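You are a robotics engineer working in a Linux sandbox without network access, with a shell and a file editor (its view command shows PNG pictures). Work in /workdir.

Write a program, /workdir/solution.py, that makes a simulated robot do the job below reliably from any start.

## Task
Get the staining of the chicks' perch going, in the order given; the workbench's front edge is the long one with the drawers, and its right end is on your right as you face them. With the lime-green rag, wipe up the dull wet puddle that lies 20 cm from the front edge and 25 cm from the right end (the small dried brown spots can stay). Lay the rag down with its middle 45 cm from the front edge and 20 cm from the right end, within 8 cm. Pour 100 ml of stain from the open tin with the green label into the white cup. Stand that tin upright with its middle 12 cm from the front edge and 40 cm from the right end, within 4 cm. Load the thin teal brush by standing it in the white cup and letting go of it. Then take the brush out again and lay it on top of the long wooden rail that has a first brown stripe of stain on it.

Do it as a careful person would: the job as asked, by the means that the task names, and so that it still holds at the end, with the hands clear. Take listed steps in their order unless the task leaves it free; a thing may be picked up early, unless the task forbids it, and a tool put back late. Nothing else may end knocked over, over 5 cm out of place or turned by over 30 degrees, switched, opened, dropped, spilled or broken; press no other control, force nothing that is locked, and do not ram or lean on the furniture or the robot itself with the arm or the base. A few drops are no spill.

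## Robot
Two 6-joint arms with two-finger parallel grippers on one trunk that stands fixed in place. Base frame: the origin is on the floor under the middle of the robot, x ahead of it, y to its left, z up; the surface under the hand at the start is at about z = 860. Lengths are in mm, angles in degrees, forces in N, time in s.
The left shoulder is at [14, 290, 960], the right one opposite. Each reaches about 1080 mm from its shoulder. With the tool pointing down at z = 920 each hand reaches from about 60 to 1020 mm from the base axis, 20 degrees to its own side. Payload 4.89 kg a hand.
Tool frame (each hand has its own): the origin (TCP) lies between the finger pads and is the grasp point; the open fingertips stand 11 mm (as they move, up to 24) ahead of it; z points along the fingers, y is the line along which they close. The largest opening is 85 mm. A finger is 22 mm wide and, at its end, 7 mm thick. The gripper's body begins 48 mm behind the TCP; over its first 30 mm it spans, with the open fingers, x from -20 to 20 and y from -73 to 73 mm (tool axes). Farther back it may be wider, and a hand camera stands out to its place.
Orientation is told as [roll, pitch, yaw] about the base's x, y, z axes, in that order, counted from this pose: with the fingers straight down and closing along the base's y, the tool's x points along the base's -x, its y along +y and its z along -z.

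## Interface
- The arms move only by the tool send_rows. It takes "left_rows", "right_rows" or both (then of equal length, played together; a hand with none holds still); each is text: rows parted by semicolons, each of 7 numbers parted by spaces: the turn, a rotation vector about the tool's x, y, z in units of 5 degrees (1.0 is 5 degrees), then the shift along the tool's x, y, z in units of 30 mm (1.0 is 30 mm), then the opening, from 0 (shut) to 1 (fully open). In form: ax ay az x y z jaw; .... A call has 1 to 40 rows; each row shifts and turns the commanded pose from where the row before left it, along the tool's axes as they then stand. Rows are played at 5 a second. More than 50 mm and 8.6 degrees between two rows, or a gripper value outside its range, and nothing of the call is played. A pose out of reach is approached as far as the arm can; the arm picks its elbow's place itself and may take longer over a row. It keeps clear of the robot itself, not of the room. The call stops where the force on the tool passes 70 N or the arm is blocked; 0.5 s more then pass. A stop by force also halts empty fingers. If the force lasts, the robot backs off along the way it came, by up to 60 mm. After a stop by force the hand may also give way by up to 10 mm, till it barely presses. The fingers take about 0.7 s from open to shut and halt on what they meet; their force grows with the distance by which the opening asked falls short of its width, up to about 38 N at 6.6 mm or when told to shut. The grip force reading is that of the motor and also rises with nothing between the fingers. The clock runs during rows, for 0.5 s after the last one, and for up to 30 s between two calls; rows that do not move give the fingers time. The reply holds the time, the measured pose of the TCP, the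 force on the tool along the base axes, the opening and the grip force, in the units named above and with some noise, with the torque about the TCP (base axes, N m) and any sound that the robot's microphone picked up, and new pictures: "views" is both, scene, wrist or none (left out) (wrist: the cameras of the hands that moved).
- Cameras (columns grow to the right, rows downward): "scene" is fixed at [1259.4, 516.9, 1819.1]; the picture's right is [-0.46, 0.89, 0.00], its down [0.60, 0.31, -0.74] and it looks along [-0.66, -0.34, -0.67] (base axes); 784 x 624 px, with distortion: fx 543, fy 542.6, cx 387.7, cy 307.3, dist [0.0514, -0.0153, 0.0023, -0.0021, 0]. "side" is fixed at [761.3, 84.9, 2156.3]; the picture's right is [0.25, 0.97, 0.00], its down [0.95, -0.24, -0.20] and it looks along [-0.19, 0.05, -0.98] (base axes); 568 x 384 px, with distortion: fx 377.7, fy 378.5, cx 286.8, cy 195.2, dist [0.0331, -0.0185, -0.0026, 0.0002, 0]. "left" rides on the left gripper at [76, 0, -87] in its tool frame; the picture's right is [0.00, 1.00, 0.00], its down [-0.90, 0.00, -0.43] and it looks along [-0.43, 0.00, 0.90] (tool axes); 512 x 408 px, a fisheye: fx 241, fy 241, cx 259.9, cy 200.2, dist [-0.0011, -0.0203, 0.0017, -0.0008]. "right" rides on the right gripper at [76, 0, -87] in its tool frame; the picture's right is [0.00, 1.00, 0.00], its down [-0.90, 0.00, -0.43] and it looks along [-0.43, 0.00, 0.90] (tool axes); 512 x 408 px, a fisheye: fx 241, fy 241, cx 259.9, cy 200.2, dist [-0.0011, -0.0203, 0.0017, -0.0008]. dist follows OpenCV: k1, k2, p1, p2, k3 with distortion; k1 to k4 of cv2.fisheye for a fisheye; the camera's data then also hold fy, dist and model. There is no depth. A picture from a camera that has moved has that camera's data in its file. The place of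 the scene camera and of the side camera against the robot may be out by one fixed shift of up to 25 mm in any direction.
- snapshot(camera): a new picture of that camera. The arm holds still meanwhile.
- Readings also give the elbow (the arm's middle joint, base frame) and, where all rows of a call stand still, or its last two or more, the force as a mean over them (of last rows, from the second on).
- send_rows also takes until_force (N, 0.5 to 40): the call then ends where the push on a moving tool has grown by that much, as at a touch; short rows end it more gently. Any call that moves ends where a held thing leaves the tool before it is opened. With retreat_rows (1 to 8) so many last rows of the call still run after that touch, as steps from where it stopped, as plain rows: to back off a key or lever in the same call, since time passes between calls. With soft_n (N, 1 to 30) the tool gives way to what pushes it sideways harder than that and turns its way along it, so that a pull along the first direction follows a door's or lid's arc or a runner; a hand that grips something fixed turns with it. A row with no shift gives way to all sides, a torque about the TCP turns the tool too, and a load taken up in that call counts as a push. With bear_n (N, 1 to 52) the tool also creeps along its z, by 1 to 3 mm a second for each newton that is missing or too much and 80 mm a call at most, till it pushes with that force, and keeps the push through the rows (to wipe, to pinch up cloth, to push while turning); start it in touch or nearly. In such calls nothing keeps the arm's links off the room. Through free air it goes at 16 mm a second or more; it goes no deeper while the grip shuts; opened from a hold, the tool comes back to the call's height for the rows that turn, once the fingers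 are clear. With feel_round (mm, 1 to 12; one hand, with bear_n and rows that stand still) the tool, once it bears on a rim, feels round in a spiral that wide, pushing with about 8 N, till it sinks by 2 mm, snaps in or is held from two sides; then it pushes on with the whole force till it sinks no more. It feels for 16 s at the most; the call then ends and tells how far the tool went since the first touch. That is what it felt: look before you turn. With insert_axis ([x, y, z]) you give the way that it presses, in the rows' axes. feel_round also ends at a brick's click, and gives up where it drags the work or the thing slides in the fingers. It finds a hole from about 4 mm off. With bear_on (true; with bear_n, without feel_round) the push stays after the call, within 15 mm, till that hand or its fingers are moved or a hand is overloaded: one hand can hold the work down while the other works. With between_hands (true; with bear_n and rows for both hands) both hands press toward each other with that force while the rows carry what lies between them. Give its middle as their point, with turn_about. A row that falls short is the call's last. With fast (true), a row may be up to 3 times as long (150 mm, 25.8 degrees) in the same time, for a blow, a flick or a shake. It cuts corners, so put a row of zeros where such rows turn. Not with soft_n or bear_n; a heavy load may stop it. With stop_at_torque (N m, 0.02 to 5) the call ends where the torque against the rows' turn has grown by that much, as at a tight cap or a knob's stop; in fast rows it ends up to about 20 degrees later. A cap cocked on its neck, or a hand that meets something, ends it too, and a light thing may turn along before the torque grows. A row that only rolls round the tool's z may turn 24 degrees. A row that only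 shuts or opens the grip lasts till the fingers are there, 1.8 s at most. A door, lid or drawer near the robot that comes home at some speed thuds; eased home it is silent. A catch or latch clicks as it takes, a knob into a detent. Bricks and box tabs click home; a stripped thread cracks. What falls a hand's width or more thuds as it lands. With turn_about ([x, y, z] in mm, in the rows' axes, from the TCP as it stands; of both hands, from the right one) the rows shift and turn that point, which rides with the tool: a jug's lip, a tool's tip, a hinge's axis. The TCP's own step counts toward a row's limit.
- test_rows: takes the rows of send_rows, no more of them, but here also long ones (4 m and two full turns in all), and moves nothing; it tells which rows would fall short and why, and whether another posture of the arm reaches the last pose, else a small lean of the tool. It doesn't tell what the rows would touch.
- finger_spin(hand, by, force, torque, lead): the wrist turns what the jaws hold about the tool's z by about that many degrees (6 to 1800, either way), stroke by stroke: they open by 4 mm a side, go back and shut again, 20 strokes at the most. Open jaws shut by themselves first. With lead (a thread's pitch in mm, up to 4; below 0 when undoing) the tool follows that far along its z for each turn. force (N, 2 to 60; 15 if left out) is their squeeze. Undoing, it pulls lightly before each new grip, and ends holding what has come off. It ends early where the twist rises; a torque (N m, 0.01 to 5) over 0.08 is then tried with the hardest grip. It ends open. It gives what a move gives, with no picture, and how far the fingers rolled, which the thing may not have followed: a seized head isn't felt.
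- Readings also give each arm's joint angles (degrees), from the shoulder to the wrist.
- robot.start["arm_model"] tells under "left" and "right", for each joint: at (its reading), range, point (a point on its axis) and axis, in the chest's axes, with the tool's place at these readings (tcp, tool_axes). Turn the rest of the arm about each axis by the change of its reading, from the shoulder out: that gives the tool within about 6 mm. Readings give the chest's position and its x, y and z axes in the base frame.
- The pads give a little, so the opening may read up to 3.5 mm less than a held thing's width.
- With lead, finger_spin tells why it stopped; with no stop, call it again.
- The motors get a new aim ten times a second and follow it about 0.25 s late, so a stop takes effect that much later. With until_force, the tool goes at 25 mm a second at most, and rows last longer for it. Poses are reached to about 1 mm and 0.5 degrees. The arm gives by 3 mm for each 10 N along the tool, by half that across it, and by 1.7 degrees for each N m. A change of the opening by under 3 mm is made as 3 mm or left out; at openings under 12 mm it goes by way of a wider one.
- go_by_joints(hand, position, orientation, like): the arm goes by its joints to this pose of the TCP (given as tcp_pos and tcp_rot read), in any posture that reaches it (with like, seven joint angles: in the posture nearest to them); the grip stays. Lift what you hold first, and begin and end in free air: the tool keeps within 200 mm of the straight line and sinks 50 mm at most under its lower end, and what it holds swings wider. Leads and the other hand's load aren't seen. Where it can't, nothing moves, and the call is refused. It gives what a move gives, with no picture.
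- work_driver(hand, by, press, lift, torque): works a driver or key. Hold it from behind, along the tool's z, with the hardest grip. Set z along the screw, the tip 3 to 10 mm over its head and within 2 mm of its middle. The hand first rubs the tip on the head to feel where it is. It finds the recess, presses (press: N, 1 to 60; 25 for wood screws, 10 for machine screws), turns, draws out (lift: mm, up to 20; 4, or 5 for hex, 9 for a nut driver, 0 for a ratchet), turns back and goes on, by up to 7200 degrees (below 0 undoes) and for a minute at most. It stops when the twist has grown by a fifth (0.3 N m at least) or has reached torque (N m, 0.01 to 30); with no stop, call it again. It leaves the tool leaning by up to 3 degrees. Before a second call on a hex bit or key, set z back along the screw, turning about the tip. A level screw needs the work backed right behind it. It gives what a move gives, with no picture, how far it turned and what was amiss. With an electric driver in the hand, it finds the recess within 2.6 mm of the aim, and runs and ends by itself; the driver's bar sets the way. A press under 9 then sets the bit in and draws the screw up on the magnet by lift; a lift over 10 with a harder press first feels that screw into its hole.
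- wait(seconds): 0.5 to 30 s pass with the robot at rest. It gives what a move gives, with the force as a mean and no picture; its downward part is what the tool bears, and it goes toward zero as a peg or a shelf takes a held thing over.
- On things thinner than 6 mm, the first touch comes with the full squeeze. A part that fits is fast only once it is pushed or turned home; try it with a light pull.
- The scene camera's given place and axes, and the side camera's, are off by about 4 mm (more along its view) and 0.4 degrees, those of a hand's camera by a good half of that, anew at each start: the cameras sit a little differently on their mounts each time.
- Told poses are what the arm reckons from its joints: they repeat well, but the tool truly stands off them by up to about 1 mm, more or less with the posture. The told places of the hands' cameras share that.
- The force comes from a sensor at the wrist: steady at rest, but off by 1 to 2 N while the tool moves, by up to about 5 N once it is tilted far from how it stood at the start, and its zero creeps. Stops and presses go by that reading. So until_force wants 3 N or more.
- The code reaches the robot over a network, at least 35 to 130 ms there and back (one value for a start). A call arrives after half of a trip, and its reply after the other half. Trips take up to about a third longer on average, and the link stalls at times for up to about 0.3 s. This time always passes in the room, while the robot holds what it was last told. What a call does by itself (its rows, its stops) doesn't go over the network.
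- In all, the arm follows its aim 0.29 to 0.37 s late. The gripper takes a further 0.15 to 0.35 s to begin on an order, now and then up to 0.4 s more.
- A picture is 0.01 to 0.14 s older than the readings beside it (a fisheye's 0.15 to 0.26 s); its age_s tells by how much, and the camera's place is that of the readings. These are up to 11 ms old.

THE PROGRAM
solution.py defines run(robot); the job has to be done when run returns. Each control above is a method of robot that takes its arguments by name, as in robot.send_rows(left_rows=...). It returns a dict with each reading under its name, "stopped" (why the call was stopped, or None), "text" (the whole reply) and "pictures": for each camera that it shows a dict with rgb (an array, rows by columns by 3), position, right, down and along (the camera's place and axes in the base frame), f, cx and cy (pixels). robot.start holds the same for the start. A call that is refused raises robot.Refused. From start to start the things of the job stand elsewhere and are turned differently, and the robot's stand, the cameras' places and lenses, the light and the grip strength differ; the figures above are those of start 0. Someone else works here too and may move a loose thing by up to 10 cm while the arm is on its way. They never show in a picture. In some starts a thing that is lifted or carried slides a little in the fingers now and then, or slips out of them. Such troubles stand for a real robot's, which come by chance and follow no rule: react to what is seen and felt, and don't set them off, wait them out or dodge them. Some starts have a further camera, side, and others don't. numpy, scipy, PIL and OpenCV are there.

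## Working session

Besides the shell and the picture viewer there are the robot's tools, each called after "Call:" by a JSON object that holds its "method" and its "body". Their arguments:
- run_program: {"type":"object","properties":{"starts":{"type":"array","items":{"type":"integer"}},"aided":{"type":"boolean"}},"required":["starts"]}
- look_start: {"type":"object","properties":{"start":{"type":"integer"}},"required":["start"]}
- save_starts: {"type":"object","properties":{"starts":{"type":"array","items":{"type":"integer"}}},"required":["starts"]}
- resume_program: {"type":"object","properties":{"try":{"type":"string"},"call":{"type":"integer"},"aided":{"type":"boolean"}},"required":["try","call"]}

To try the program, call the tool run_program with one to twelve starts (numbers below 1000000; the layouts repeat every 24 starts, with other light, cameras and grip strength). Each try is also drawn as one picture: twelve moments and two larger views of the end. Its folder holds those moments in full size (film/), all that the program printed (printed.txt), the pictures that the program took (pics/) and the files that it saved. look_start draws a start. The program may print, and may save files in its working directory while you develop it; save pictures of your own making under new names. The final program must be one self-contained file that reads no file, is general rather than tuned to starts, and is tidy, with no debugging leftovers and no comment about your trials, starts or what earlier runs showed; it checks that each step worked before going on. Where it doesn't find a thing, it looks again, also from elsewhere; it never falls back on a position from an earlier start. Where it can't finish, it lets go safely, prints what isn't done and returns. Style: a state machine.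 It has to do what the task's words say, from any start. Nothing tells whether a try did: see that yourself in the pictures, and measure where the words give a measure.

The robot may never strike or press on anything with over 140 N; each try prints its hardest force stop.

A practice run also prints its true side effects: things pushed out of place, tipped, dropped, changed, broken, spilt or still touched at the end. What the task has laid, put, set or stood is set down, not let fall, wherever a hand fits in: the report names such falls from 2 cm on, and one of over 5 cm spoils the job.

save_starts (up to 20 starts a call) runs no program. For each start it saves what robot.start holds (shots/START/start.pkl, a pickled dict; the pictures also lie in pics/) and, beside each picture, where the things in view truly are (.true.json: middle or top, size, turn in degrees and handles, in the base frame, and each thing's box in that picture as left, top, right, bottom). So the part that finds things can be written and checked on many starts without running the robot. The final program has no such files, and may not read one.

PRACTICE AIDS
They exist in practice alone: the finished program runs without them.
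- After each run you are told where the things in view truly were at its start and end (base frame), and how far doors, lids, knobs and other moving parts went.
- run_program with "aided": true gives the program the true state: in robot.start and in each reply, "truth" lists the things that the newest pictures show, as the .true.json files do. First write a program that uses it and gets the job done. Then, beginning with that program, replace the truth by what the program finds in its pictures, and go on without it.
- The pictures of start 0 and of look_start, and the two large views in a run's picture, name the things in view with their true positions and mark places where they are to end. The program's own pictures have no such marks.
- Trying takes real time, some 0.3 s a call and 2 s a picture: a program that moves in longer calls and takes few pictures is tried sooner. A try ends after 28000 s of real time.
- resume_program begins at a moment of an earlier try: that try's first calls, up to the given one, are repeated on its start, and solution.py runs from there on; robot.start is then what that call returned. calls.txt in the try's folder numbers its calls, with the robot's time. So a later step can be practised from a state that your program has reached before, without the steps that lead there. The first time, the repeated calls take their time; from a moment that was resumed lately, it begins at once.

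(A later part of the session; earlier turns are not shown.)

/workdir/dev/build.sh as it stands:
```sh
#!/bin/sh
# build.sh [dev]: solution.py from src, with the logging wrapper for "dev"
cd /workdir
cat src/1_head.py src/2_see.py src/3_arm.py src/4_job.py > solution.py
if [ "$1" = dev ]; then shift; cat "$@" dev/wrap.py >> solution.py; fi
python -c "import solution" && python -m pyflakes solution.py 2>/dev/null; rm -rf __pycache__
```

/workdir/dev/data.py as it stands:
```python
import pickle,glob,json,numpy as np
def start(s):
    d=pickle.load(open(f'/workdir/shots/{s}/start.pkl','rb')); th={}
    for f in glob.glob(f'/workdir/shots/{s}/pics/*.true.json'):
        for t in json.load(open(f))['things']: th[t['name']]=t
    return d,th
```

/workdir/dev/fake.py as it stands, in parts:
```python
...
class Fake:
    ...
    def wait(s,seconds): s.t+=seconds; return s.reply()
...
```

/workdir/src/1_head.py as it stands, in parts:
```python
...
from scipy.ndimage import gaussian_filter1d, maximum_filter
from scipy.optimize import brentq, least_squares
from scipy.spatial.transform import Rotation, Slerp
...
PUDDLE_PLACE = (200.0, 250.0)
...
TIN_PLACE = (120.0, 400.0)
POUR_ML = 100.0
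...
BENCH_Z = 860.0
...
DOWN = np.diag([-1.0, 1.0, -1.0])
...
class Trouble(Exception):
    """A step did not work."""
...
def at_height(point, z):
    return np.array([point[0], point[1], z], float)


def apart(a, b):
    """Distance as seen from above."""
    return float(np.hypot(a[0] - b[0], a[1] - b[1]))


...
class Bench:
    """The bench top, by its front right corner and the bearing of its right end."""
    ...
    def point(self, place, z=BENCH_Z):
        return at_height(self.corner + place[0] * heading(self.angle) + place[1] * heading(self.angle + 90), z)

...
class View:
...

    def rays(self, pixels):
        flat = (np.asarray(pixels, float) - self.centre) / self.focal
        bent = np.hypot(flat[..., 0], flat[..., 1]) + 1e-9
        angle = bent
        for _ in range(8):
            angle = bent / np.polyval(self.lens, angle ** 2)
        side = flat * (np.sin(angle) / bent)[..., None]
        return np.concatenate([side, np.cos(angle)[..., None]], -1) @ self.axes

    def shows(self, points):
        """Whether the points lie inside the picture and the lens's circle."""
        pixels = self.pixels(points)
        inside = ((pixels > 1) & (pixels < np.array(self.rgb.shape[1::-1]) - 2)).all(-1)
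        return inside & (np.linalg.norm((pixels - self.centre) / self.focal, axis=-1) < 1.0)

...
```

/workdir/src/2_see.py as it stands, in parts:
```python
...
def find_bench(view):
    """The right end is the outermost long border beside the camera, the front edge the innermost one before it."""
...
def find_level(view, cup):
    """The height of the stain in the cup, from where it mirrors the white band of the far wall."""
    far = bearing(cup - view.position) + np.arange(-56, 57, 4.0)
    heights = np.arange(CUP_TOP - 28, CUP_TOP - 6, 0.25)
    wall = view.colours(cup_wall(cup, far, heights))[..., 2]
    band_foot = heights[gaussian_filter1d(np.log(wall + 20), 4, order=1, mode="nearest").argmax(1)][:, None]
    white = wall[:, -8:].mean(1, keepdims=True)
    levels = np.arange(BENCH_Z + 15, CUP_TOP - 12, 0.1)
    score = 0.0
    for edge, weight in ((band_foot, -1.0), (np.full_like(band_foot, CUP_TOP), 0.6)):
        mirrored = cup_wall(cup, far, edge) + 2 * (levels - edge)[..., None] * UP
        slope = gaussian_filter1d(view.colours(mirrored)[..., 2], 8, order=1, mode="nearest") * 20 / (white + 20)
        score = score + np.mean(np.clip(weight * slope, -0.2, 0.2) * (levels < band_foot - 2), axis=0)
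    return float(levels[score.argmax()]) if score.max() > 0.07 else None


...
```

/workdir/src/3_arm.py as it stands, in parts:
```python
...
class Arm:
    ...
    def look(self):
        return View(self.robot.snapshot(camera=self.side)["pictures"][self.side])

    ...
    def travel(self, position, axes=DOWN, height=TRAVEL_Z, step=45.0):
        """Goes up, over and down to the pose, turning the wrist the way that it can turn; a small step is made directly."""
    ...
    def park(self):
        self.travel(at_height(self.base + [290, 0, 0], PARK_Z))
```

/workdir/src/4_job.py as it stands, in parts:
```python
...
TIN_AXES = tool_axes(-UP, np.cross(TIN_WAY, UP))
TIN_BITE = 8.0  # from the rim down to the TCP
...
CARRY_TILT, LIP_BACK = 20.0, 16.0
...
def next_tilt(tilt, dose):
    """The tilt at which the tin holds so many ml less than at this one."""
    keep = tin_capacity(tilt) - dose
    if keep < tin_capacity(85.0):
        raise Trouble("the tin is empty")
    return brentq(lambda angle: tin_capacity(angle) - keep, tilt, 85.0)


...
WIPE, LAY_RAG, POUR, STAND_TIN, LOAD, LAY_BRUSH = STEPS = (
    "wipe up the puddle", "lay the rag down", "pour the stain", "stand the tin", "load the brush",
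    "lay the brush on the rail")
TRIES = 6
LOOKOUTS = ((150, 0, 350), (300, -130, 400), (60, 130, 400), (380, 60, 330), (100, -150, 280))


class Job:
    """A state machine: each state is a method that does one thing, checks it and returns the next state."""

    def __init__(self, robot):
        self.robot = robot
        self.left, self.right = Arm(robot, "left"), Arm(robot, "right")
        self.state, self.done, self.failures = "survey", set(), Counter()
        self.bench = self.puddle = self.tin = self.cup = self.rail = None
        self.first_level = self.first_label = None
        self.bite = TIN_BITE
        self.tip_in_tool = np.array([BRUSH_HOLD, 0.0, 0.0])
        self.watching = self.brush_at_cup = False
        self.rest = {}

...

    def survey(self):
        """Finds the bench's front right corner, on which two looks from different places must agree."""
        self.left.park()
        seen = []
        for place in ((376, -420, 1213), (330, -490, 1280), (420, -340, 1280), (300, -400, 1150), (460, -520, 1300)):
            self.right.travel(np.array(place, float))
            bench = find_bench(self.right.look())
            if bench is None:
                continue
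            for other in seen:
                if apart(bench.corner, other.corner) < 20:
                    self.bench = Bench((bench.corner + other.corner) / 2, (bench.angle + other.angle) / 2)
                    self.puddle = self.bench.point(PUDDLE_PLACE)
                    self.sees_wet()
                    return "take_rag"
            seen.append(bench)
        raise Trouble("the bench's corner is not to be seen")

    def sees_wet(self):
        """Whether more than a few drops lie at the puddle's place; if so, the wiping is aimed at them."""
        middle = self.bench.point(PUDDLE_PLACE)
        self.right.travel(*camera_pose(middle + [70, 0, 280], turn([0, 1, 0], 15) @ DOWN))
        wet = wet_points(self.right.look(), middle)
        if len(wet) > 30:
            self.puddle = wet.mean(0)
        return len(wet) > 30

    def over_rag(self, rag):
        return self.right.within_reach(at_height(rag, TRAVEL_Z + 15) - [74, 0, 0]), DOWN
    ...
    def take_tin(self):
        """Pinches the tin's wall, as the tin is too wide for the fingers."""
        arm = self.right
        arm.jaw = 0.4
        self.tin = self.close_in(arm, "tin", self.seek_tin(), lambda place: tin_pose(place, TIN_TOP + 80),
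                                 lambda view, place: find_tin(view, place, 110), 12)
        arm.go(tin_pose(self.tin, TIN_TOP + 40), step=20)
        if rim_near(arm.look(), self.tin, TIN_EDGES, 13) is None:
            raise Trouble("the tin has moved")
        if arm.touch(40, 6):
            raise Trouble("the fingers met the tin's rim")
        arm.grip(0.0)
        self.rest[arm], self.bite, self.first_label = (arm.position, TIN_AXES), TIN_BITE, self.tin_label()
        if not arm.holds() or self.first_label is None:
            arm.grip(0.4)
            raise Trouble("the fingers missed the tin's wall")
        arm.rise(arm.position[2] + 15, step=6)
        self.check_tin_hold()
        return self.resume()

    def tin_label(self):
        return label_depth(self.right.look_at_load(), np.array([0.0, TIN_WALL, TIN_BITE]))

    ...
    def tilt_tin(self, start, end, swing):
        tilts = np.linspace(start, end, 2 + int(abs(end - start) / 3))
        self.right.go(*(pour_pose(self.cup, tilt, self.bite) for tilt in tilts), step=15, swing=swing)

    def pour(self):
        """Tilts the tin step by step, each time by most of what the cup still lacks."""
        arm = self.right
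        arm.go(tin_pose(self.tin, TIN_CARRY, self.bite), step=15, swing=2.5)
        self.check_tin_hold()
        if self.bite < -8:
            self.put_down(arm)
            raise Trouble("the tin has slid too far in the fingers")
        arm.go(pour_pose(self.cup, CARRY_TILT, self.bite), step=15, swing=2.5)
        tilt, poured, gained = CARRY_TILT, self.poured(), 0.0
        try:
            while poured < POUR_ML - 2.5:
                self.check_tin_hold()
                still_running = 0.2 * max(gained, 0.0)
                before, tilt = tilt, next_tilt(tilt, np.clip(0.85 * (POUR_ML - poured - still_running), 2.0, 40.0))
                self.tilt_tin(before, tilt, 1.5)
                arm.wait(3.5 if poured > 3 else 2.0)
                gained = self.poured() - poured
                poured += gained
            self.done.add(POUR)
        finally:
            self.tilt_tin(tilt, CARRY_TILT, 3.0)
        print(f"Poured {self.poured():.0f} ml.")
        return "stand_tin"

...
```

```bash
cd /workdir && python - <<'E'
import re
p='src/4_job.py'; s=open(p).read()
a=s.index('    def survey(self):'); b=s.index('    def sees_wet(self):')
s=s[:a]+'''    def survey(self):
        """Finds the bench's front right corner roughly."""
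        self.left.park()
        for place in np.roll(SURVEY_PLACES, -sum(self.failures.values()), axis=0):
            self.right.travel(place)
            self.bench = find_bench(self.right.look())
            if self.bench is not None:
                return "measure_bench"
        raise Trouble("the bench's corner is not to be seen")

    def measure_bench(self):
        """Looks at the corner from over the top, where nothing under the top shows, till two looks agree."""
        seen = []
        for back, left, height in CORNER_LOOKOUTS:
            self.right.travel(self.bench.point((back, left), BENCH_Z + height))
            bench = find_bench(self.right.look())
            if bench is None:
                continue
            for other in seen:
                if all(apart(bench.point(place), other.point(place)) < 14 for place in ((0, 0), TIN_PLACE)):
                    self.bench = Bench((bench.corner + other.corner) / 2, (bench.angle + other.angle) / 2)
                    self.puddle = self.bench.point(PUDDLE_PLACE)
                    self.sees_wet()
                    return "take_rag"
            seen.append(bench)
        raise Trouble("the looks at the bench's corner do not agree")

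'''+s[b:]
s=s.replace('''LOOKOUTS = ((150, 0, 350), (300, -130, 400), (60, 130, 400), (380, 60, 330), (100, -150, 280))
''','''SURVEY_PLACES = np.array([(376.0, -420.0, 1213.0), (420.0, -340.0, 1280.0), (460.0, -520.0, 1300.0)])
CORNER_LOOKOUTS = ((140, 190, 350), (150, 280, 350), (130, 130, 300), (120, 240, 400), (170, 220, 280))
LOOKOUTS = ((150, 0, 350), (300, -130, 400), (60, 130, 400), (380, 60, 330), (100, -150, 280))
''')
s=s.replace('''        self.bite = TIN_BITE
        self.tip_in_tool =''','''        self.bite, self.steepest = TIN_BITE, CARRY_TILT
        self.tip_in_tool =''')
s=s.replace('''        self.rest[arm], self.bite, self.first_label = (arm.position, TIN_AXES), TIN_BITE, self.tin_label()
''','''        self.rest[arm], self.first_label = (arm.position, TIN_AXES), self.tin_label()
        self.bite, self.steepest = TIN_BITE, CARRY_TILT
''')
s=s.replace('''                still_running = 0.2 * max(gained, 0.0)
                before, tilt = tilt, next_tilt(tilt, np.clip(0.85 * (POUR_ML - poured - still_running), 2.0, 40.0))
                self.tilt_tin(before, tilt, 1.5)
                arm.wait(3.5 if poured > 3 else 2.0)
''','''                still_running = 0.2 * max(gained, 0.0)
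                dose = np.clip(0.85 * (POUR_ML - poured - still_running), 2.0, 40.0)
                before, tilt = tilt, next_tilt(self.steepest, dose)
                self.tilt_tin(before, tilt, 1.5)
                arm.wait(3.5 if poured > 3 else 2.0)
                self.steepest = tilt
''')
open(p,'w').write(s)
p='src/2_see.py'; s=open(p).read()
s=s.replace('''    return float(levels[score.argmax()]) if score.max() > 0.07 else None
''','''    level = float(levels[score.argmax()])
    return level if score.max() > max(0.03, 1.4 * score[np.abs(levels - level) > 3].max()) else None
''')
open(p,'w').write(s)
p='src/1_head.py'; s=open(p).read()
a=s.index('    def rays(self'); b=s.index('    def shows(self')
s=s[:a]+s[b:]
s=s.replace('import brentq, least_squares','import brentq')
open(p,'w').write(s)
E
grep -n "rays" src/*.py dev/fake.py; cat dev/fake.py
```

```text
import sys,time,pickle,io,contextlib; sys.path.insert(0,'dev')
from data import *
import lib
G={}
exec(''.join(open(f'src/{n}.py').read() for n in('1_head','2_see','3_arm','4_job')),G)
np.set_printoptions(precision=0,suppress=True,linewidth=200)
Rot=lib.Rot
class Fake:
    class Refused(Exception): pass
    def __init__(s,d):
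        s.start=d; s.t=0; s.bad={}; s.n=0; s.pics=0
        s.P={h:np.array(d[h+'_tcp_pos']) for h in('left','right')}; s.R={h:lib.R_of(d[h+'_tcp_rot']) for h in s.P}; s.jaw={h:1 for h in s.P}
        s.K={h:lib.Kin(d['arm_model'][h]) for h in s.P}; s.q={h:np.array(d[h+'_joint angles']) for h in s.P}; s.maxtilt=0; s.shifted=False; s.empty=dict(left=0,right=0); s.ext={}
    def reply(s,st=None):
        r=dict(stopped=st,t=s.t)
        for h in s.P: r.update({h+'_tcp_pos':s.P[h],h+'_tcp_rot':lib.rpy_of(s.R[h]),h+'_finger_gap':max(0 if s.empty[h] else 5,85*s.jaw[h]),h+'_mean force':[0,0,0],h+'_ft_force':[0,0,0],h+'_wrist_torque':[0,0,0]})
        return r
    def state(s):
        f=sys._getframe(); last=None
        while f and f.f_code.co_name!='work': last=f.f_code.co_name; f=f.f_back
        return last
    def send_rows(s,**k):
        h='left' if 'left_rows' in k else 'right'; s.n+=1; rows=np.array([list(map(float,r.split())) for r in k[h+'_rows'].split(';')]); assert len(rows)<=40
        st=s.state(); s.shifted|=st=='shift_brush'; cut=k.get('until_force') and not(st=='take_tin')
        for r in rows[:int(len(rows)*.75) if cut else None]:
            assert np.linalg.norm(r[:3])*5<=8.6 and np.linalg.norm(r[3:6])*30<=50,r
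            s.P[h]=s.P[h]+s.R[h]@r[3:6]*30; s.R[h]=s.R[h]@Rot.from_rotvec(np.radians(r[:3]*5)).as_matrix(); s.empty[h]=(st=='watch_cup') if s.jaw[h]>0 else s.empty[h]; s.jaw[h]=r[6]; s.t+=.2
            if np.abs(r[:6]).max()>0:
                s.q[h],e=s.K[h].ik(s.P[h],s.R[h],s.q[h],12); q=s.q[h]
                if e>0.01: s.bad[(st,h)]=(round(e*300),s.P[h].copy(),q.copy())
                if q[3]<20 or q[3]>158 or abs(q[5])<20 or abs(q[5])>160: s.ext[(st,h)]=q.copy()
        s.t+=.6
        s.maxtilt=max(s.maxtilt,np.degrees(np.arccos(min(1,-s.R['right'][2,2]))))
        return s.reply('touch' if cut else None)
    def wait(s,seconds): s.t+=seconds; return s.reply()
    def snapshot(s,camera): s.pics+=1; return dict(pictures={camera:s.start['pictures'][camera]})
for sd in map(int,sys.argv[1:]) if sys.argv[1:] else range(24):
    d,th=start(sd); F=Fake(d); c=lambda n,z: G['at_height'](th[n]['centre'],z); w=th['workbench']['top']; B=G['Bench'](np.array([w[0]-385,w[1]-800,860.]),0.); H=G['heading']
    a=H(th['teal brush']['yaw']); cup=c('stain cup',932); f=H(G['bearing'](np.array([60,420,0])-cup)); ra=c('long perch rail',898); rw=H(th['long perch rail']['yaw'])
    G.update(find_bench=lambda v:B, wet_points=lambda v,m:np.zeros((0,3)), find_rag=lambda v,b: B.point((450,200)) if F.state() in('check_rag','review') else c('microfibre rag',868),
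      find_tin=lambda v,n,h,*a: B.point((120,400),976) if F.state() in('check_tin','review') else c('open stain tin',976), find_cup=lambda v,n,h: cup,
      find_level=lambda v,c: 892+max(0,330-G['tin_capacity'](F.maxtilt))/5.7, find_rail=lambda *a:(ra,rw),
      find_lying_brush=lambda v,b:(ra,rw) if F.state()=='check_brush' else ((B.point((150,880),865),H(-90.)) if F.state()=='take_brush' and F.shifted else (c('teal brush',865)+33*a,a)), find_standing_brush=lambda v,c:(G['at_height'](cup,866.5)+35*f,-f*.743+[0,0,.669]),
      held_brush_tip=lambda *a:140., label_depth=lambda *a:15., rim_near=lambda v,c,*a:c)
    o=io.StringIO()
    with contextlib.redirect_stdout(o): G['run'](F)
    print(sd,'t %.0f calls %d pics %d'%(F.t,F.n,F.pics),[l for l in o.getvalue().splitlines() if not l.startswith('  ')],F.bad,F.ext,'shifted'*F.shifted)
```

```bash
cd /workdir && awk 'length>120{print FILENAME":"FNR": "$0}' src/*.py; dev/build.sh; python dev/fake.py | cut -c1-220
```

```text
src/3_arm.py:81:         """Goes up, over and down to the pose, turning the wrist the way that it can turn; a small step is made directly."""
src/4_job.py:244:         lanes = ((-48, 10), (48, 10), (40, 30), (-40, 30), (-48, -10), (48, -10), (40, -30), (-40, -30), (-55, 0), (0, 0))
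0 t 247 calls 85 pics 57 ['Poured 98 ml.', 'The job is done.'] {} {} 
1 t 254 calls 85 pics 57 ['Poured 98 ml.', 'The job is done.'] {} {} 
2 t 247 calls 84 pics 57 ['Poured 98 ml.', 'The job is done.'] {} {} 
3 t 250 calls 85 pics 57 ['Poured 98 ml.', 'The job is done.'] {} {} 
4 t 248 calls 84 pics 57 ['Poured 98 ml.', 'The job is done.'] {} {} 
5 t 254 calls 85 pics 57 ['Poured 98 ml.', 'The job is done.'] {} {} 
6 t 246 calls 84 pics 57 ['Poured 98 ml.', 'The job is done.'] {} {} 
7 t 247 calls 84 pics 57 ['Poured 98 ml.', 'The job is done.'] {} {} 
8 t 247 calls 84 pics 57 ['Poured 98 ml.', 'The job is done.'] {} {} 
9 t 248 calls 84 pics 57 ['Poured 98 ml.', 'The job is done.'] {} {} 
10 t 246 calls 84 pics 57 ['Poured 98 ml.', 'The job is done.'] {} {} 
11 t 248 calls 84 pics 57 ['Poured 98 ml.', 'The job is done.'] {} {} 
12 t 246 calls 84 pics 57 ['Poured 98 ml.', 'The job is done.'] {} {} 
13 t 247 calls 84 pics 57 ['Poured 98 ml.', 'The job is done.'] {} {} 
14 t 245 calls 84 pics 57 ['Poured 98 ml.', 'The job is done.'] {} {} 
15 t 248 calls 84 pics 57 ['Poured 98 ml.', 'The job is done.'] {} {} 
16 t 246 calls 84 pics 57 ['Poured 98 ml.', 'The job is done.'] {} {} 
17 t 247 calls 84 pics 57 ['Poured 98 ml.', 'The job is done.'] {} {} 
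18 t 248 calls 84 pics 57 ['Poured 98 ml.', 'The job is done.'] {} {} 
19 t 281 calls 97 pics 61 ['Poured 98 ml.', 'The job is done.'] {} {} shifted
20 t 248 calls 84 pics 57 ['Poured 98 ml.', 'The job is done.'] {} {} 
21 t 248 calls 85 pics 57 ['Poured 98 ml.', 'The job is done.'] {} {} 
22 t 251 calls 84 pics 57 ['Poured 98 ml.', 'The job is done.'] {} {} 
23 t 250 calls 85 pics 57 ['Poured 98 ml.', 'The job is done.'] {} {} 
```

```bash
cd /workdir && python - <<'E'
p='src/3_arm.py'; s=open(p).read()
s=s.replace('"""Goes up, over and down to the pose, turning the wrist the way that it can turn; a small step is made directly."""','"""Goes up, over and down to the pose, turning the wrist the way it can; makes a small step directly."""')
open(p,'w').write(s)
p='src/4_job.py'; s=open(p).read()
s=s.replace('''        lanes = ((-48, 10), (48, 10), (40, 30), (-40, 30), (-48, -10), (48, -10), (40, -30), (-40, -30), (-55, 0), (0, 0))
        way = [(at_height(self.puddle + [x, y, 0], arm.position[2]), DOWN) for x, y in lanes]
''','''        way = [(at_height(self.puddle + [x, y, 0], arm.position[2]), DOWN) for x, y in WIPE_LANES]
''')
s=s.replace('''

class Job:''','''WIPE_LANES = ((-48, 10), (48, 10), (40, 30), (-40, 30), (-48, -10), (48, -10), (40, -30), (-40, -30), (-55, 0), (0, 0))


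class Job:''').replace('''(100, -150, 280))WIPE''','''(100, -150, 280))
WIPE''')
open(p,'w').write(s)
E
sed -n 56,72p src/4_job.py; awk 'length>120{print FILENAME":"FNR}' src/*.py; dev/build.sh dev; python dev/fake.py 0 3
```

```text
    return turn(np.cross(UP, way), 25) @ tool_axes(-UP, -way)


def backed_off(pose, distance):
    position, axes = pose
    return position - distance * axes[:, 2], axes


# ---------------------------------------------------------------- the job

WIPE, LAY_RAG, POUR, STAND_TIN, LOAD, LAY_BRUSH = STEPS = (
    "wipe up the puddle", "lay the rag down", "pour the stain", "stand the tin", "load the brush",
    "lay the brush on the rail")
TRIES = 6
SURVEY_PLACES = np.array([(376.0, -420.0, 1213.0), (420.0, -340.0, 1280.0), (460.0, -520.0, 1300.0)])
CORNER_LOOKOUTS = ((140, 190, 350), (150, 280, 350), (130, 130, 300), (120, 240, 400), (170, 220, 280))
LOOKOUTS = ((150, 0, 350), (300, -130, 400), (60, 130, 400), (380, 60, 330), (100, -150, 280))
0 t 247 calls 85 pics 57 ['Poured 98 ml.', 'The job is done.'] {} {} 
3 t 250 calls 85 pics 57 ['Poured 98 ml.', 'The job is done.'] {} {} 
```

Call:
{"method": "run_program", "body": {"starts": [110,99,100,101,102,103,104,105,106,107,108,109]}}

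```text
start 110: the program ran to its end; ended at 273 s after 149 calls; force stops 0; side effects: none; picture: runs/013_start110/film.png
truly, at the start (base frame, mm): microfibre rag middle [972.0, -412.0, 863.0], its own corners [[838.0, -293.0, 863.0], [851.0, -536.0, 863.0], [1097.0, -526.0, 863.0], [1085.0, -282.0, 863.0]], 100% lying open; workbench top [745.0, 220.0, 860.0], turned -90.0 degrees; open stain tin middle [648.0, -115.0, 918.0], turned -161.0 degrees; stain cup middle [516.0, -41.0, 896.0], turned 84.0 degrees; teal brush middle [464.0, 248.0, 865.0], turned 154.0 degrees; long perch rail middle [669.0, 342.0, 879.0], turned 94.0 degrees
truly, at the end (base frame, mm): microfibre rag middle [820.0, -373.0, 881.0], its own corners [[764.0, -321.0, 863.0], [759.0, -360.0, 863.0], [843.0, -407.0, 862.0], [854.0, -336.0, 862.0]], 26% lying open; workbench top [745.0, 220.0, 860.0], turned -90.0 degrees; open stain tin middle [482.0, -177.0, 918.0], turned -159.0 degrees; stain cup middle [517.0, -40.0, 896.0], turned 84.0 degrees; teal brush middle [667.0, 341.0, 903.0], turned -87.0 degrees; long perch rail middle [669.0, 342.0, 879.0], turned 94.0 degrees; stirring stick middle [435.0, 570.0, 862.0], turned -90.0 degrees
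truly, parts that move: right bench drawer slides from 0 (shut) to 330 (open) mm: 0 at the start, 0 to 0 on the way, 0 at the end; middle bench drawer slides from 0 (shut) to 330 (open) mm: 0 at the start, 0 to 0 on the way, 0 at the end; drill chuck turns from 0 (shut) to 360 (open) degrees: 0 at the start, 0 to 0 on the way, 0 at the end; drill trigger slides from 0 (shut) to 8 (open) mm: -0 at the start, -0 to -0 on the way, -0 at the end; drill direction switch slides from 0 (shut) to 8 (open) mm: 0 at the start, 0 to 0 on the way, 0 at the end
Poured 98 ml.
The job is done.

start 99: the program ran to its end; ended at 297 s after 155 calls; force stops 0; side effects: none; picture: runs/013_start99/film.png
truly, at the start (base frame, mm): microfibre rag middle [822.0, -262.0, 863.0], its own corners [[688.0, -143.0, 863.0], [701.0, -387.0, 863.0], [947.0, -376.0, 863.0], [935.0, -133.0, 863.0]], 100% lying open; workbench top [595.0, 370.0, 860.0], turned -90.0 degrees; open stain tin middle [530.0, 10.0, 918.0], turned -90.0 degrees; stain cup middle [393.0, 123.0, 896.0], turned 57.0 degrees; teal brush middle [252.0, 268.0, 865.0], turned -116.0 degrees; long perch rail middle [540.0, 500.0, 879.0], turned -90.0 degrees; red brush middle [650.0, 230.0, 865.0], turned -86.0 degrees; wide paint brush middle [715.0, 220.0, 868.0], turned -87.0 degrees; sanding block middle [685.0, 470.0, 875.0], turned -96.0 degrees
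truly, at the end (base frame, mm): microfibre rag middle [665.0, -218.0, 880.0], its own corners [[599.0, -223.0, 863.0], [658.0, -246.0, 863.0], [749.0, -226.0, 863.0], [674.0, -195.0, 862.0]], 33% lying open; workbench top [595.0, 370.0, 860.0], turned -90.0 degrees; open stain tin middle [334.0, -28.0, 918.0], turned -91.0 degrees; stain cup middle [394.0, 124.0, 896.0], turned 56.0 degrees; teal brush middle [536.0, 516.0, 903.0], turned -91.0 degrees; long perch rail middle [540.0, 500.0, 879.0], turned -90.0 degrees; stirring stick middle [285.0, 720.0, 862.0], turned -90.0 degrees; middle bench drawer middle [416.0, 370.0, 730.0], slid to 0.0 (shut 0.0, open 330.0); sanding block middle [685.0, 470.0, 875.0], turned -96.0 degrees
truly, parts that move: middle bench drawer slides from 0 (shut) to 330 (open) mm: 0 at the start, 0 to 0 on the way, 0 at the end; right bench drawer slides from 0 (shut) to 330 (open) mm: 0 at the start, 0 to 0 on the way, 0 at the end; drill chuck turns from 0 (shut) to 360 (open) degrees: 0 at the start, 0 to 0 on the way, 0 at the end; drill trigger slides from 0 (shut) to 8 (open) mm: -0 at the start, -0 to -0 on the way, -0 at the end; drill direction switch slides from 0 (shut) to 8 (open) mm: 0 at the start, 0 to 0 on the way, 0 at the end
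Poured 101 ml.
The job is done.

start 100: the program ran to its end; ended at 273 s after 152 calls; force stops 0; side effects: none; picture: runs/013_start100/film.png
truly, at the start (base frame, mm): microfibre rag middle [822.0, -362.0, 863.0], its own corners [[688.0, -243.0, 863.0], [701.0, -486.0, 863.0], [947.0, -476.0, 863.0], [935.0, -232.0, 863.0]], 100% lying open; workbench top [595.0, 270.0, 860.0], turned -90.0 degrees; open stain tin middle [450.0, -93.0, 918.0], turned 167.0 degrees; stain cup middle [390.0, 50.0, 896.0], turned -90.0 degrees; teal brush middle [350.0, 198.0, 865.0], turned 44.0 degrees; long perch rail middle [540.0, 400.0, 879.0], turned -90.0 degrees; red brush middle [650.0, 130.0, 865.0], turned -86.0 degrees
truly, at the end (base frame, mm): microfibre rag middle [659.0, -322.0, 881.0], its own corners [[599.0, -325.0, 864.0], [650.0, -360.0, 862.0], [718.0, -333.0, 863.0], [675.0, -306.0, 862.0]], 30% lying open; workbench top [595.0, 270.0, 860.0], turned -90.0 degrees; open stain tin middle [325.0, -127.0, 918.0], turned 169.0 degrees; stain cup middle [390.0, 50.0, 896.0], turned -90.0 degrees; teal brush middle [542.0, 412.0, 903.0], turned -89.0 degrees; long perch rail middle [540.0, 400.0, 879.0], turned -90.0 degrees; stirring stick middle [285.0, 620.0, 862.0], turned -90.0 degrees; sanding block middle [685.0, 370.0, 875.0], turned -96.0 degrees
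truly, parts that move: right bench drawer slides from 0 (shut) to 330 (open) mm: 0 at the start, 0 to 0 on the way, 0 at the end; middle bench drawer slides from 0 (shut) to 330 (open) mm: 0 at the start, 0 to 0 on the way, 0 at the end; drill chuck turns from 0 (shut) to 360 (open) degrees: 0 at the start, 0 to 0 on the way, 0 at the end; drill trigger slides from 0 (shut) to 8 (open) mm: -0 at the start, -0 to -0 on the way, -0 at the end; drill direction switch slides from 0 (shut) to 8 (open) mm: 0 at the start, 0 to 0 on the way, 0 at the end
Poured 100 ml.
The job is done.

start 101: the program ran to its end; ended at 314 s after 169 calls; force stops 0; side effects: none; picture: runs/013_start101/film.png
truly, at the start (base frame, mm): microfibre rag middle [872.0, -312.0, 863.0], its own corners [[738.0, -193.0, 863.0], [751.0, -436.0, 863.0], [997.0, -426.0, 863.0], [985.0, -182.0, 863.0]], 100% lying open; workbench top [645.0, 320.0, 860.0], turned -90.0 degrees; open stain tin middle [563.0, -31.0, 918.0], turned 120.0 degrees; stain cup middle [452.0, 133.0, 896.0], turned -91.0 degrees; teal brush middle [383.0, 318.0, 865.0], turned -42.0 degrees; long perch rail middle [590.0, 450.0, 879.0], turned -90.0 degrees; sanding block middle [735.0, 420.0, 875.0], turned -96.0 degrees; red brush middle [700.0, 180.0, 865.0], turned -86.0 degrees; wide paint brush middle [765.0, 170.0, 868.0], turned -87.0 degrees; wing nut middle [850.0, 410.0, 870.0], turned -50.0 degrees; wing nut middle [830.0, 470.0, 870.0], turned -90.0 degrees; middle bench drawer middle [466.0, 320.0, 730.0], slid to 0.0 (shut 0.0, open 330.0)
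truly, at the end (base frame, mm): microfibre rag middle [721.0, -293.0, 878.0], its own corners [[649.0, -243.0, 864.0], [656.0, -328.0, 863.0], [724.0, -340.0, 863.0], [783.0, -247.0, 864.0]], 32% lying open; workbench top [645.0, 320.0, 860.0], turned -90.0 degrees; open stain tin middle [387.0, -77.0, 918.0], turned 124.0 degrees; stain cup middle [452.0, 133.0, 896.0], turned -91.0 degrees; teal brush middle [588.0, 471.0, 903.0], turned -91.0 degrees; long perch rail middle [590.0, 450.0, 879.0], turned -90.0 degrees; stirring stick middle [335.0, 670.0, 862.0], turned -90.0 degrees
truly, parts that move: middle bench drawer slides from 0 (shut) to 330 (open) mm: 0 at the start, 0 to 0 on the way, 0 at the end; right bench drawer slides from 0 (shut) to 330 (open) mm: 0 at the start, 0 to 0 on the way, 0 at the end; drill chuck turns from 0 (shut) to 360 (open) degrees: 0 at the start, 0 to 0 on the way, 0 at the end; drill trigger slides from 0 (shut) to 8 (open) mm: -0 at the start, -0 to -0 on the way, -0 at the end; drill direction switch slides from 0 (shut) to 8 (open) mm: 0 at the start, 0 to 0 on the way, 0 at the end
pour: stopped in row 6 (right hand): the held thing left the tool; the commanded pose is now the measured one
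Poured 108 ml.
The job is done.

start 102: the program ran to its end; ended at 290 s after 161 calls; force stops 0; side effects: none; picture: runs/013_start102/film.png
truly, at the start (base frame, mm): microfibre rag middle [822.0, -312.0, 863.0], its own corners [[688.0, -193.0, 863.0], [701.0, -437.0, 863.0], [947.0, -426.0, 863.0], [935.0, -183.0, 863.0]], 100% lying open; workbench top [595.0, 320.0, 860.0], turned -90.0 degrees; open stain tin middle [530.0, -40.0, 918.0], turned -90.0 degrees; stain cup middle [382.0, 63.0, 896.0], turned -149.0 degrees; teal brush middle [286.0, 320.0, 865.0], turned -145.0 degrees; long perch rail middle [540.0, 450.0, 879.0], turned -90.0 degrees; red brush middle [650.0, 180.0, 865.0], turned -86.0 degrees; wide paint brush middle [715.0, 170.0, 868.0], turned -87.0 degrees; sanding block middle [685.0, 420.0, 875.0], turned -96.0 degrees; lid middle [900.0, 90.0, 979.0], turned -90.0 degrees
truly, at the end (base frame, mm): microfibre rag middle [665.0, -289.0, 881.0], its own corners [[576.0, -259.0, 864.0], [649.0, -320.0, 863.0], [733.0, -294.0, 863.0], [708.0, -279.0, 863.0]], 28% lying open; workbench top [595.0, 320.0, 860.0], turned -90.0 degrees; open stain tin middle [337.0, -78.0, 918.0], turned -91.0 degrees; stain cup middle [383.0, 64.0, 896.0], turned -150.0 degrees; teal brush middle [535.0, 465.0, 903.0], turned -91.0 degrees; long perch rail middle [540.0, 450.0, 879.0], turned -90.0 degrees; stirring stick middle [285.0, 670.0, 862.0], turned -90.0 degrees; sanding block middle [685.0, 420.0, 875.0], turned -96.0 degrees; middle bench drawer middle [416.0, 320.0, 730.0], slid to 0.0 (shut 0.0, open 330.0)
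truly, parts that move: middle bench drawer slides from 0 (shut) to 330 (open) mm: 0 at the start, 0 to 0 on the way, 0 at the end; right bench drawer slides from 0 (shut) to 330 (open) mm: 0 at the start, 0 to 0 on the way, 0 at the end; drill chuck turns from 0 (shut) to 360 (open) degrees: 0 at the start, 0 to 0 on the way, 0 at the end; left bench drawer slides from 0 (shut) to 330 (open) mm: 0 at the start, 0 to 0 on the way, 0 at the end; drill trigger slides from 0 (shut) to 8 (open) mm: -0 at the start, -0 to -0 on the way, -0 at the end; drill direction switch slides from 0 (shut) to 8 (open) mm: 0 at the start, 0 to 0 on the way, 0 at the end
Poured 99 ml.
The job is done.

start 103: the program ran to its end; ended at 327 s after 169 calls; force stops 0; side effects: none; picture: runs/013_start103/film.png
truly, at the start (base frame, mm): microfibre rag middle [922.0, -462.0, 863.0], its own corners [[788.0, -343.0, 863.0], [801.0, -586.0, 863.0], [1047.0, -576.0, 863.0], [1035.0, -332.0, 863.0]], 100% lying open; workbench top [695.0, 170.0, 860.0], turned -90.0 degrees; open stain tin middle [630.0, -190.0, 918.0], turned -90.0 degrees; stain cup middle [425.0, -51.0, 896.0], turned 87.0 degrees; teal brush middle [382.0, 56.0, 865.0], turned -159.0 degrees; long perch rail middle [640.0, 300.0, 879.0], turned -90.0 degrees
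truly, at the end (base frame, mm): microfibre rag middle [761.0, -446.0, 880.0], its own corners [[689.0, -439.0, 863.0], [741.0, -466.0, 862.0], [835.0, -449.0, 863.0], [801.0, -412.0, 863.0]], 27% lying open; workbench top [695.0, 170.0, 860.0], turned -90.0 degrees; open stain tin middle [425.0, -237.0, 918.0], turned -87.0 degrees; stain cup middle [425.0, -51.0, 896.0], turned 87.0 degrees; teal brush middle [464.0, 85.0, 865.0], turned -159.0 degrees; long perch rail middle [640.0, 300.0, 879.0], turned -90.0 degrees; stirring stick middle [385.0, 520.0, 862.0], turned -90.0 degrees
truly, parts that move: right bench drawer slides from 0 (shut) to 330 (open) mm: 0 at the start, 0 to 0 on the way, 0 at the end; middle bench drawer slides from 0 (shut) to 330 (open) mm: 0 at the start, 0 to 0 on the way, 0 at the end
Poured 103 ml.
take_brush: the brush sits badly in the fingers
take_brush: the brush has moved
take_brush: the brush has moved
take_brush: the brush has moved
take_brush: the brush has moved
take_brush: the brush has moved
Not done: load the brush, lay the brush on the rail

start 104: the program ran to its end; ended at 295 s after 158 calls; force stops 0; side effects: none; picture: runs/013_start104/film.png
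truly, at the start (base frame, mm): microfibre rag middle [972.0, -262.0, 863.0], its own corners [[838.0, -143.0, 863.0], [851.0, -386.0, 863.0], [1097.0, -376.0, 863.0], [1085.0, -132.0, 863.0]], 100% lying open; workbench top [745.0, 370.0, 860.0], turned -90.0 degrees; open stain tin middle [615.0, 16.0, 918.0], turned 25.0 degrees; stain cup middle [553.0, 189.0, 896.0], turned 48.0 degrees; teal brush middle [532.0, 402.0, 865.0], turned -152.0 degrees; long perch rail middle [690.0, 500.0, 879.0], turned -90.0 degrees
truly, at the end (base frame, mm): microfibre rag middle [827.0, -239.0, 875.0], its own corners [[724.0, -238.0, 863.0], [753.0, -266.0, 863.0], [818.0, -307.0, 864.0], [843.0, -181.0, 862.0]], 40% lying open; workbench top [745.0, 370.0, 860.0], turned -90.0 degrees; open stain tin middle [479.0, -30.0, 918.0], turned 26.0 degrees; stain cup middle [553.0, 189.0, 896.0], turned 48.0 degrees; teal brush middle [688.0, 514.0, 903.0], turned -90.0 degrees; long perch rail middle [690.0, 500.0, 879.0], turned -90.0 degrees; stirring stick middle [435.0, 720.0, 862.0], turned -90.0 degrees
truly, parts that move: right bench drawer slides from 0 (shut) to 330 (open) mm: 0 at the start, 0 to 0 on the way, 0 at the end; middle bench drawer slides from 0 (shut) to 330 (open) mm: 0 at the start, 0 to 0 on the way, 0 at the end; drill chuck turns from 0 (shut) to 360 (open) degrees: 0 at the start, 0 to 0 on the way, 0 at the end; drill trigger slides from 0 (shut) to 8 (open) mm: -0 at the start, -0 to -0 on the way, -0 at the end; drill direction switch slides from 0 (shut) to 8 (open) mm: 0 at the start, 0 to 0 on the way, 0 at the end
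Poured 107 ml.
The job is done.

start 105: the program ran to its end; ended at 279 s after 154 calls; force stops 0; side effects: none; picture: runs/013_start105/film.png
truly, at the start (base frame, mm): microfibre rag middle [822.0, -412.0, 863.0], its own corners [[688.0, -293.0, 863.0], [701.0, -536.0, 863.0], [947.0, -526.0, 863.0], [935.0, -282.0, 863.0]], 100% lying open; workbench top [595.0, 220.0, 860.0], turned -90.0 degrees; open stain tin middle [529.0, -154.0, 918.0], turned 174.0 degrees; stain cup middle [377.0, -3.0, 896.0], turned -99.0 degrees; teal brush middle [351.0, 283.0, 865.0], turned 59.0 degrees; long perch rail middle [540.0, 350.0, 879.0], turned -90.0 degrees
truly, at the end (base frame, mm): microfibre rag middle [650.0, -410.0, 879.0], its own corners [[602.0, -379.0, 865.0], [643.0, -411.0, 863.0], [670.0, -443.0, 863.0], [698.0, -356.0, 863.0]], 35% lying open; workbench top [595.0, 220.0, 860.0], turned -90.0 degrees; open stain tin middle [330.0, -177.0, 918.0], turned 176.0 degrees; stain cup middle [378.0, -3.0, 896.0], turned -99.0 degrees; teal brush middle [539.0, 361.0, 903.0], turned -88.0 degrees; long perch rail middle [540.0, 350.0, 879.0], turned -90.0 degrees; stirring stick middle [285.0, 570.0, 862.0], turned -90.0 degrees; marking pencil middle [650.0, 531.0, 864.0], turned -94.0 degrees
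truly, parts that move: right bench drawer slides from 0 (shut) to 330 (open) mm: 0 at the start, 0 to 0 on the way, 0 at the end; middle bench drawer slides from 0 (shut) to 330 (open) mm: 0 at the start, 0 to 0 on the way, 0 at the end; drill chuck turns from 0 (shut) to 360 (open) degrees: 0 at the start, 0 to 0 on the way, 0 at the end; drill trigger slides from 0 (shut) to 8 (open) mm: -0 at the start, -0 to -0 on the way, -0 at the end; drill direction switch slides from 0 (shut) to 8 (open) mm: 0 at the start, 0 to 0 on the way, 0 at the end
Poured 106 ml.
The job is done.

start 106: the program ran to its end; ended at 273 s after 154 calls; force stops 0; side effects: none; picture: runs/013_start106/film.png
truly, at the start (base frame, mm): microfibre rag middle [972.0, -312.0, 863.0], its own corners [[838.0, -193.0, 863.0], [851.0, -437.0, 863.0], [1097.0, -426.0, 863.0], [1085.0, -183.0, 863.0]], 100% lying open; workbench top [745.0, 320.0, 860.0], turned -90.0 degrees; open stain tin middle [657.0, -5.0, 918.0], turned -166.0 degrees; stain cup middle [515.0, 94.0, 896.0], turned 52.0 degrees; teal brush middle [451.0, 273.0, 865.0], turned -178.0 degrees; long perch rail middle [690.0, 450.0, 879.0], turned -90.0 degrees
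truly, at the end (base frame, mm): microfibre rag middle [824.0, -252.0, 879.0], its own corners [[720.0, -256.0, 863.0], [745.0, -283.0, 863.0], [861.0, -266.0, 863.0], [846.0, -239.0, 862.0]], 25% lying open; workbench top [745.0, 320.0, 860.0], turned -90.0 degrees; open stain tin middle [477.0, -86.0, 918.0], turned -159.0 degrees; stain cup middle [515.0, 94.0, 896.0], turned 52.0 degrees; teal brush middle [689.0, 463.0, 903.0], turned -89.0 degrees; long perch rail middle [690.0, 450.0, 879.0], turned -90.0 degrees; stirring stick middle [435.0, 670.0, 862.0], turned -90.0 degrees
truly, parts that move: right bench drawer slides from 0 (shut) to 330 (open) mm: 0 at the start, 0 to 0 on the way, 0 at the end; middle bench drawer slides from 0 (shut) to 330 (open) mm: 0 at the start, 0 to 0 on the way, 0 at the end; drill chuck turns from 0 (shut) to 360 (open) degrees: 0 at the start, 0 to 0 on the way, 0 at the end; drill trigger slides from 0 (shut) to 8 (open) mm: -0 at the start, -0 to -0 on the way, -0 at the end; drill direction switch slides from 0 (shut) to 8 (open) mm: 0 at the start, 0 to 0 on the way, 0 at the end
Poured 98 ml.
The job is done.

start 107: the program ran to its end; ended at 331 s after 170 calls; force stops 0; side effects: none; picture: runs/013_start107/film.png
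truly, at the start (base frame, mm): microfibre rag middle [872.0, -362.0, 863.0], its own corners [[738.0, -243.0, 863.0], [751.0, -487.0, 863.0], [997.0, -476.0, 863.0], [985.0, -233.0, 863.0]], 100% lying open; workbench top [645.0, 270.0, 860.0], turned -90.0 degrees; open stain tin middle [500.0, -108.0, 918.0], turned -61.0 degrees; stain cup middle [419.0, 79.0, 896.0], turned 0.0 degrees; teal brush middle [389.0, 342.0, 865.0], turned -120.0 degrees; long perch rail middle [590.0, 400.0, 879.0], turned -90.0 degrees; red brush middle [700.0, 130.0, 865.0], turned -86.0 degrees
truly, at the end (base frame, mm): microfibre rag middle [710.0, -336.0, 878.0], its own corners [[625.0, -288.0, 863.0], [676.0, -355.0, 863.0], [781.0, -371.0, 863.0], [772.0, -345.0, 863.0]], 31% lying open; workbench top [645.0, 270.0, 860.0], turned -90.0 degrees; open stain tin middle [379.0, -124.0, 918.0], turned -55.0 degrees; stain cup middle [419.0, 80.0, 896.0], turned 0.0 degrees; teal brush middle [586.0, 414.0, 903.0], turned -90.0 degrees; long perch rail middle [590.0, 400.0, 879.0], turned -90.0 degrees; stirring stick middle [335.0, 620.0, 862.0], turned -90.0 degrees
truly, parts that move: right bench drawer slides from 0 (shut) to 330 (open) mm: 0 at the start, 0 to 0 on the way, 0 at the end; middle bench drawer slides from 0 (shut) to 330 (open) mm: 0 at the start, 0 to 0 on the way, 0 at the end; left bench drawer slides from 0 (shut) to 330 (open) mm: 0 at the start, 0 to 0 on the way, 0 at the end; drill chuck turns from 0 (shut) to 360 (open) degrees: 0 at the start, 0 to 0 on the way, 0 at the end; drill trigger slides from 0 (shut) to 8 (open) mm: -0 at the start, -0 to -0 on the way, -0 at the end
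check_rag: some of the puddle is left
Poured 104 ml.
The job is done.

start 108: the program ran to its end; ended at 287 s after 153 calls; force stops 0; side effects: none; picture: runs/013_start108/film.png
truly, at the start (base frame, mm): microfibre rag middle [822.0, -362.0, 863.0], its own corners [[688.0, -243.0, 863.0], [701.0, -487.0, 863.0], [947.0, -476.0, 863.0], [935.0, -233.0, 863.0]], 100% lying open; workbench top [595.0, 270.0, 860.0], turned -90.0 degrees; open stain tin middle [525.0, -80.0, 918.0], turned -101.0 degrees; stain cup middle [384.0, 94.0, 896.0], turned 108.0 degrees; teal brush middle [350.0, 357.0, 865.0], turned 167.0 degrees; long perch rail middle [540.0, 400.0, 879.0], turned -90.0 degrees; red brush middle [650.0, 130.0, 865.0], turned -86.0 degrees; wide paint brush middle [715.0, 120.0, 868.0], turned -87.0 degrees
truly, at the end (base frame, mm): microfibre rag middle [667.0, -302.0, 881.0], its own corners [[613.0, -285.0, 863.0], [594.0, -367.0, 862.0], [735.0, -350.0, 863.0], [706.0, -354.0, 863.0]], 26% lying open; workbench top [595.0, 270.0, 860.0], turned -90.0 degrees; open stain tin middle [336.0, -129.0, 918.0], turned -103.0 degrees; stain cup middle [382.0, 93.0, 896.0], turned 109.0 degrees; teal brush middle [551.0, 412.0, 903.0], turned -87.0 degrees; long perch rail middle [540.0, 400.0, 879.0], turned -90.0 degrees; stirring stick middle [285.0, 620.0, 862.0], turned -90.0 degrees; sanding block middle [685.0, 370.0, 875.0], turned -96.0 degrees
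truly, parts that move: right bench drawer slides from 0 (shut) to 330 (open) mm: 0 at the start, 0 to 0 on the way, 0 at the end; middle bench drawer slides from 0 (shut) to 330 (open) mm: 0 at the start, 0 to 0 on the way, 0 at the end; drill chuck turns from 0 (shut) to 360 (open) degrees: 0 at the start, 0 to 0 on the way, 0 at the end; drill trigger slides from 0 (shut) to 8 (open) mm: -0 at the start, -0 to -0 on the way, -0 at the end; drill direction switch slides from 0 (shut) to 8 (open) mm: 0 at the start, 0 to 0 on the way, 0 at the end
Poured 106 ml.
The job is done.

start 109: the program ran to its end; ended at 277 s after 151 calls; force stops 0; side effects: none; picture: runs/013_start109/film.png
truly, at the start (base frame, mm): microfibre rag middle [822.0, -262.0, 863.0], its own corners [[688.0, -143.0, 863.0], [701.0, -387.0, 863.0], [947.0, -376.0, 863.0], [935.0, -133.0, 863.0]], 100% lying open; workbench top [595.0, 370.0, 860.0], turned -90.0 degrees; open stain tin middle [493.0, -6.0, 918.0], turned 130.0 degrees; stain cup middle [427.0, 123.0, 896.0], turned 84.0 degrees; teal brush middle [334.0, 397.0, 865.0], turned -148.0 degrees; long perch rail middle [540.0, 500.0, 879.0], turned -90.0 degrees; red brush middle [650.0, 230.0, 865.0], turned -86.0 degrees
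truly, at the end (base frame, mm): microfibre rag middle [658.0, -201.0, 880.0], its own corners [[609.0, -191.0, 867.0], [590.0, -267.0, 862.0], [737.0, -228.0, 863.0], [733.0, -225.0, 862.0]], 28% lying open; workbench top [595.0, 370.0, 860.0], turned -90.0 degrees; open stain tin middle [330.0, -30.0, 918.0], turned 132.0 degrees; stain cup middle [427.0, 123.0, 896.0], turned 84.0 degrees; teal brush middle [540.0, 513.0, 903.0], turned -90.0 degrees; long perch rail middle [540.0, 500.0, 879.0], turned -90.0 degrees; stirring stick middle [285.0, 720.0, 862.0], turned -90.0 degrees; middle bench drawer middle [416.0, 370.0, 730.0], slid to 0.0 (shut 0.0, open 330.0); sanding block middle [685.0, 470.0, 875.0], turned -96.0 degrees
truly, parts that move: middle bench drawer slides from 0 (shut) to 330 (open) mm: 0 at the start, 0 to 0 on the way, 0 at the end; right bench drawer slides from 0 (shut) to 330 (open) mm: 0 at the start, 0 to 0 on the way, 0 at the end; left bench drawer slides from 0 (shut) to 330 (open) mm: 0 at the start, 0 to 0 on the way, 0 at the end; drill chuck turns from 0 (shut) to 360 (open) degrees: 0 at the start, 0 to 0 on the way, 0 at the end; drill trigger slides from 0 (shut) to 8 (open) mm: -0 at the start, -0 to -0 on the way, -0 at the end; drill direction switch slides from 0 (shut) to 8 (open) mm: 0 at the start, 0 to 0 on the way, 0 at the end
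Poured 101 ml.
The job is done.
```

```bash
cd /workdir && python dev/show.py 013_start103 | tr -d "'" | sed 's/.*check_tin,/.../' | cut -c1-1500; cat dev/calls.py
```

```text
... right), (42, seek_rail/search, left), (43, take_brush/seek_brush/search, left), (44, take_brush/close_in, left), (45, take_brush/pinch_brush, left), (46, take_brush/check_brush_hold/look_at_load, left), (47, take_brush/seek_brush/search, left), (48, take_brush/close_in, left), (49, take_brush/close_in, left), (50, take_brush/pinch_brush, left), (51, take_brush/seek_brush/search, left), (52, take_brush/close_in, left), (53, take_brush/close_in, left), (54, take_brush/pinch_brush, left), (55, take_brush/seek_brush/search, left), (56, take_brush/close_in, left), (57, take_brush/close_in, left), (58, take_brush/close_in, left), (59, take_brush/pinch_brush, left), (60, take_brush/seek_brush/search, left), (61, take_brush/close_in, left), (62, take_brush/pinch_brush, left), (63, take_brush/seek_brush/search, left), (64, take_brush/close_in, left), (65, take_brush/pinch_brush, left)]
import pickle,sys,numpy as np
r=sys.argv[1]; C=pickle.load(open(f'runs/{r}/calls.pkl','rb')); L={l['n']:(i,l) for i,l in enumerate(pickle.load(open(f'runs/{r}/log.pkl','rb')))}
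a,b=int(sys.argv[2]),int(sys.argv[3]); name=sys.argv[4] if len(sys.argv)>4 else None; h='left'
for c in C:
    if c['side']: h=c['side'][0]
    if not a<=c['n']<=b: continue
    d=c['rd']
    if c['n'] in L:
        i,l=L[c['n']]; t=[v for k,v in l['truth'].items() if name and name in k]
        print(c['n'],'  pic',i,l['cam'],l['tag'],*[(x['centre'],x.get('yaw'),x.get('tilt')) for x in t])
    else: print(c['n'],d['t'],c['tag'],h[0],np.round(d[h+'_tcp_pos']).astype(int).tolist(),np.round(d[h+'_tcp_rot']).astype(int).tolist(),'gap',d[h+'_finger_gap'],d[h+'_grip_force'],'Fz',d[h+'_ft_force'][2],(c['stopped'] or '')[:70])
```

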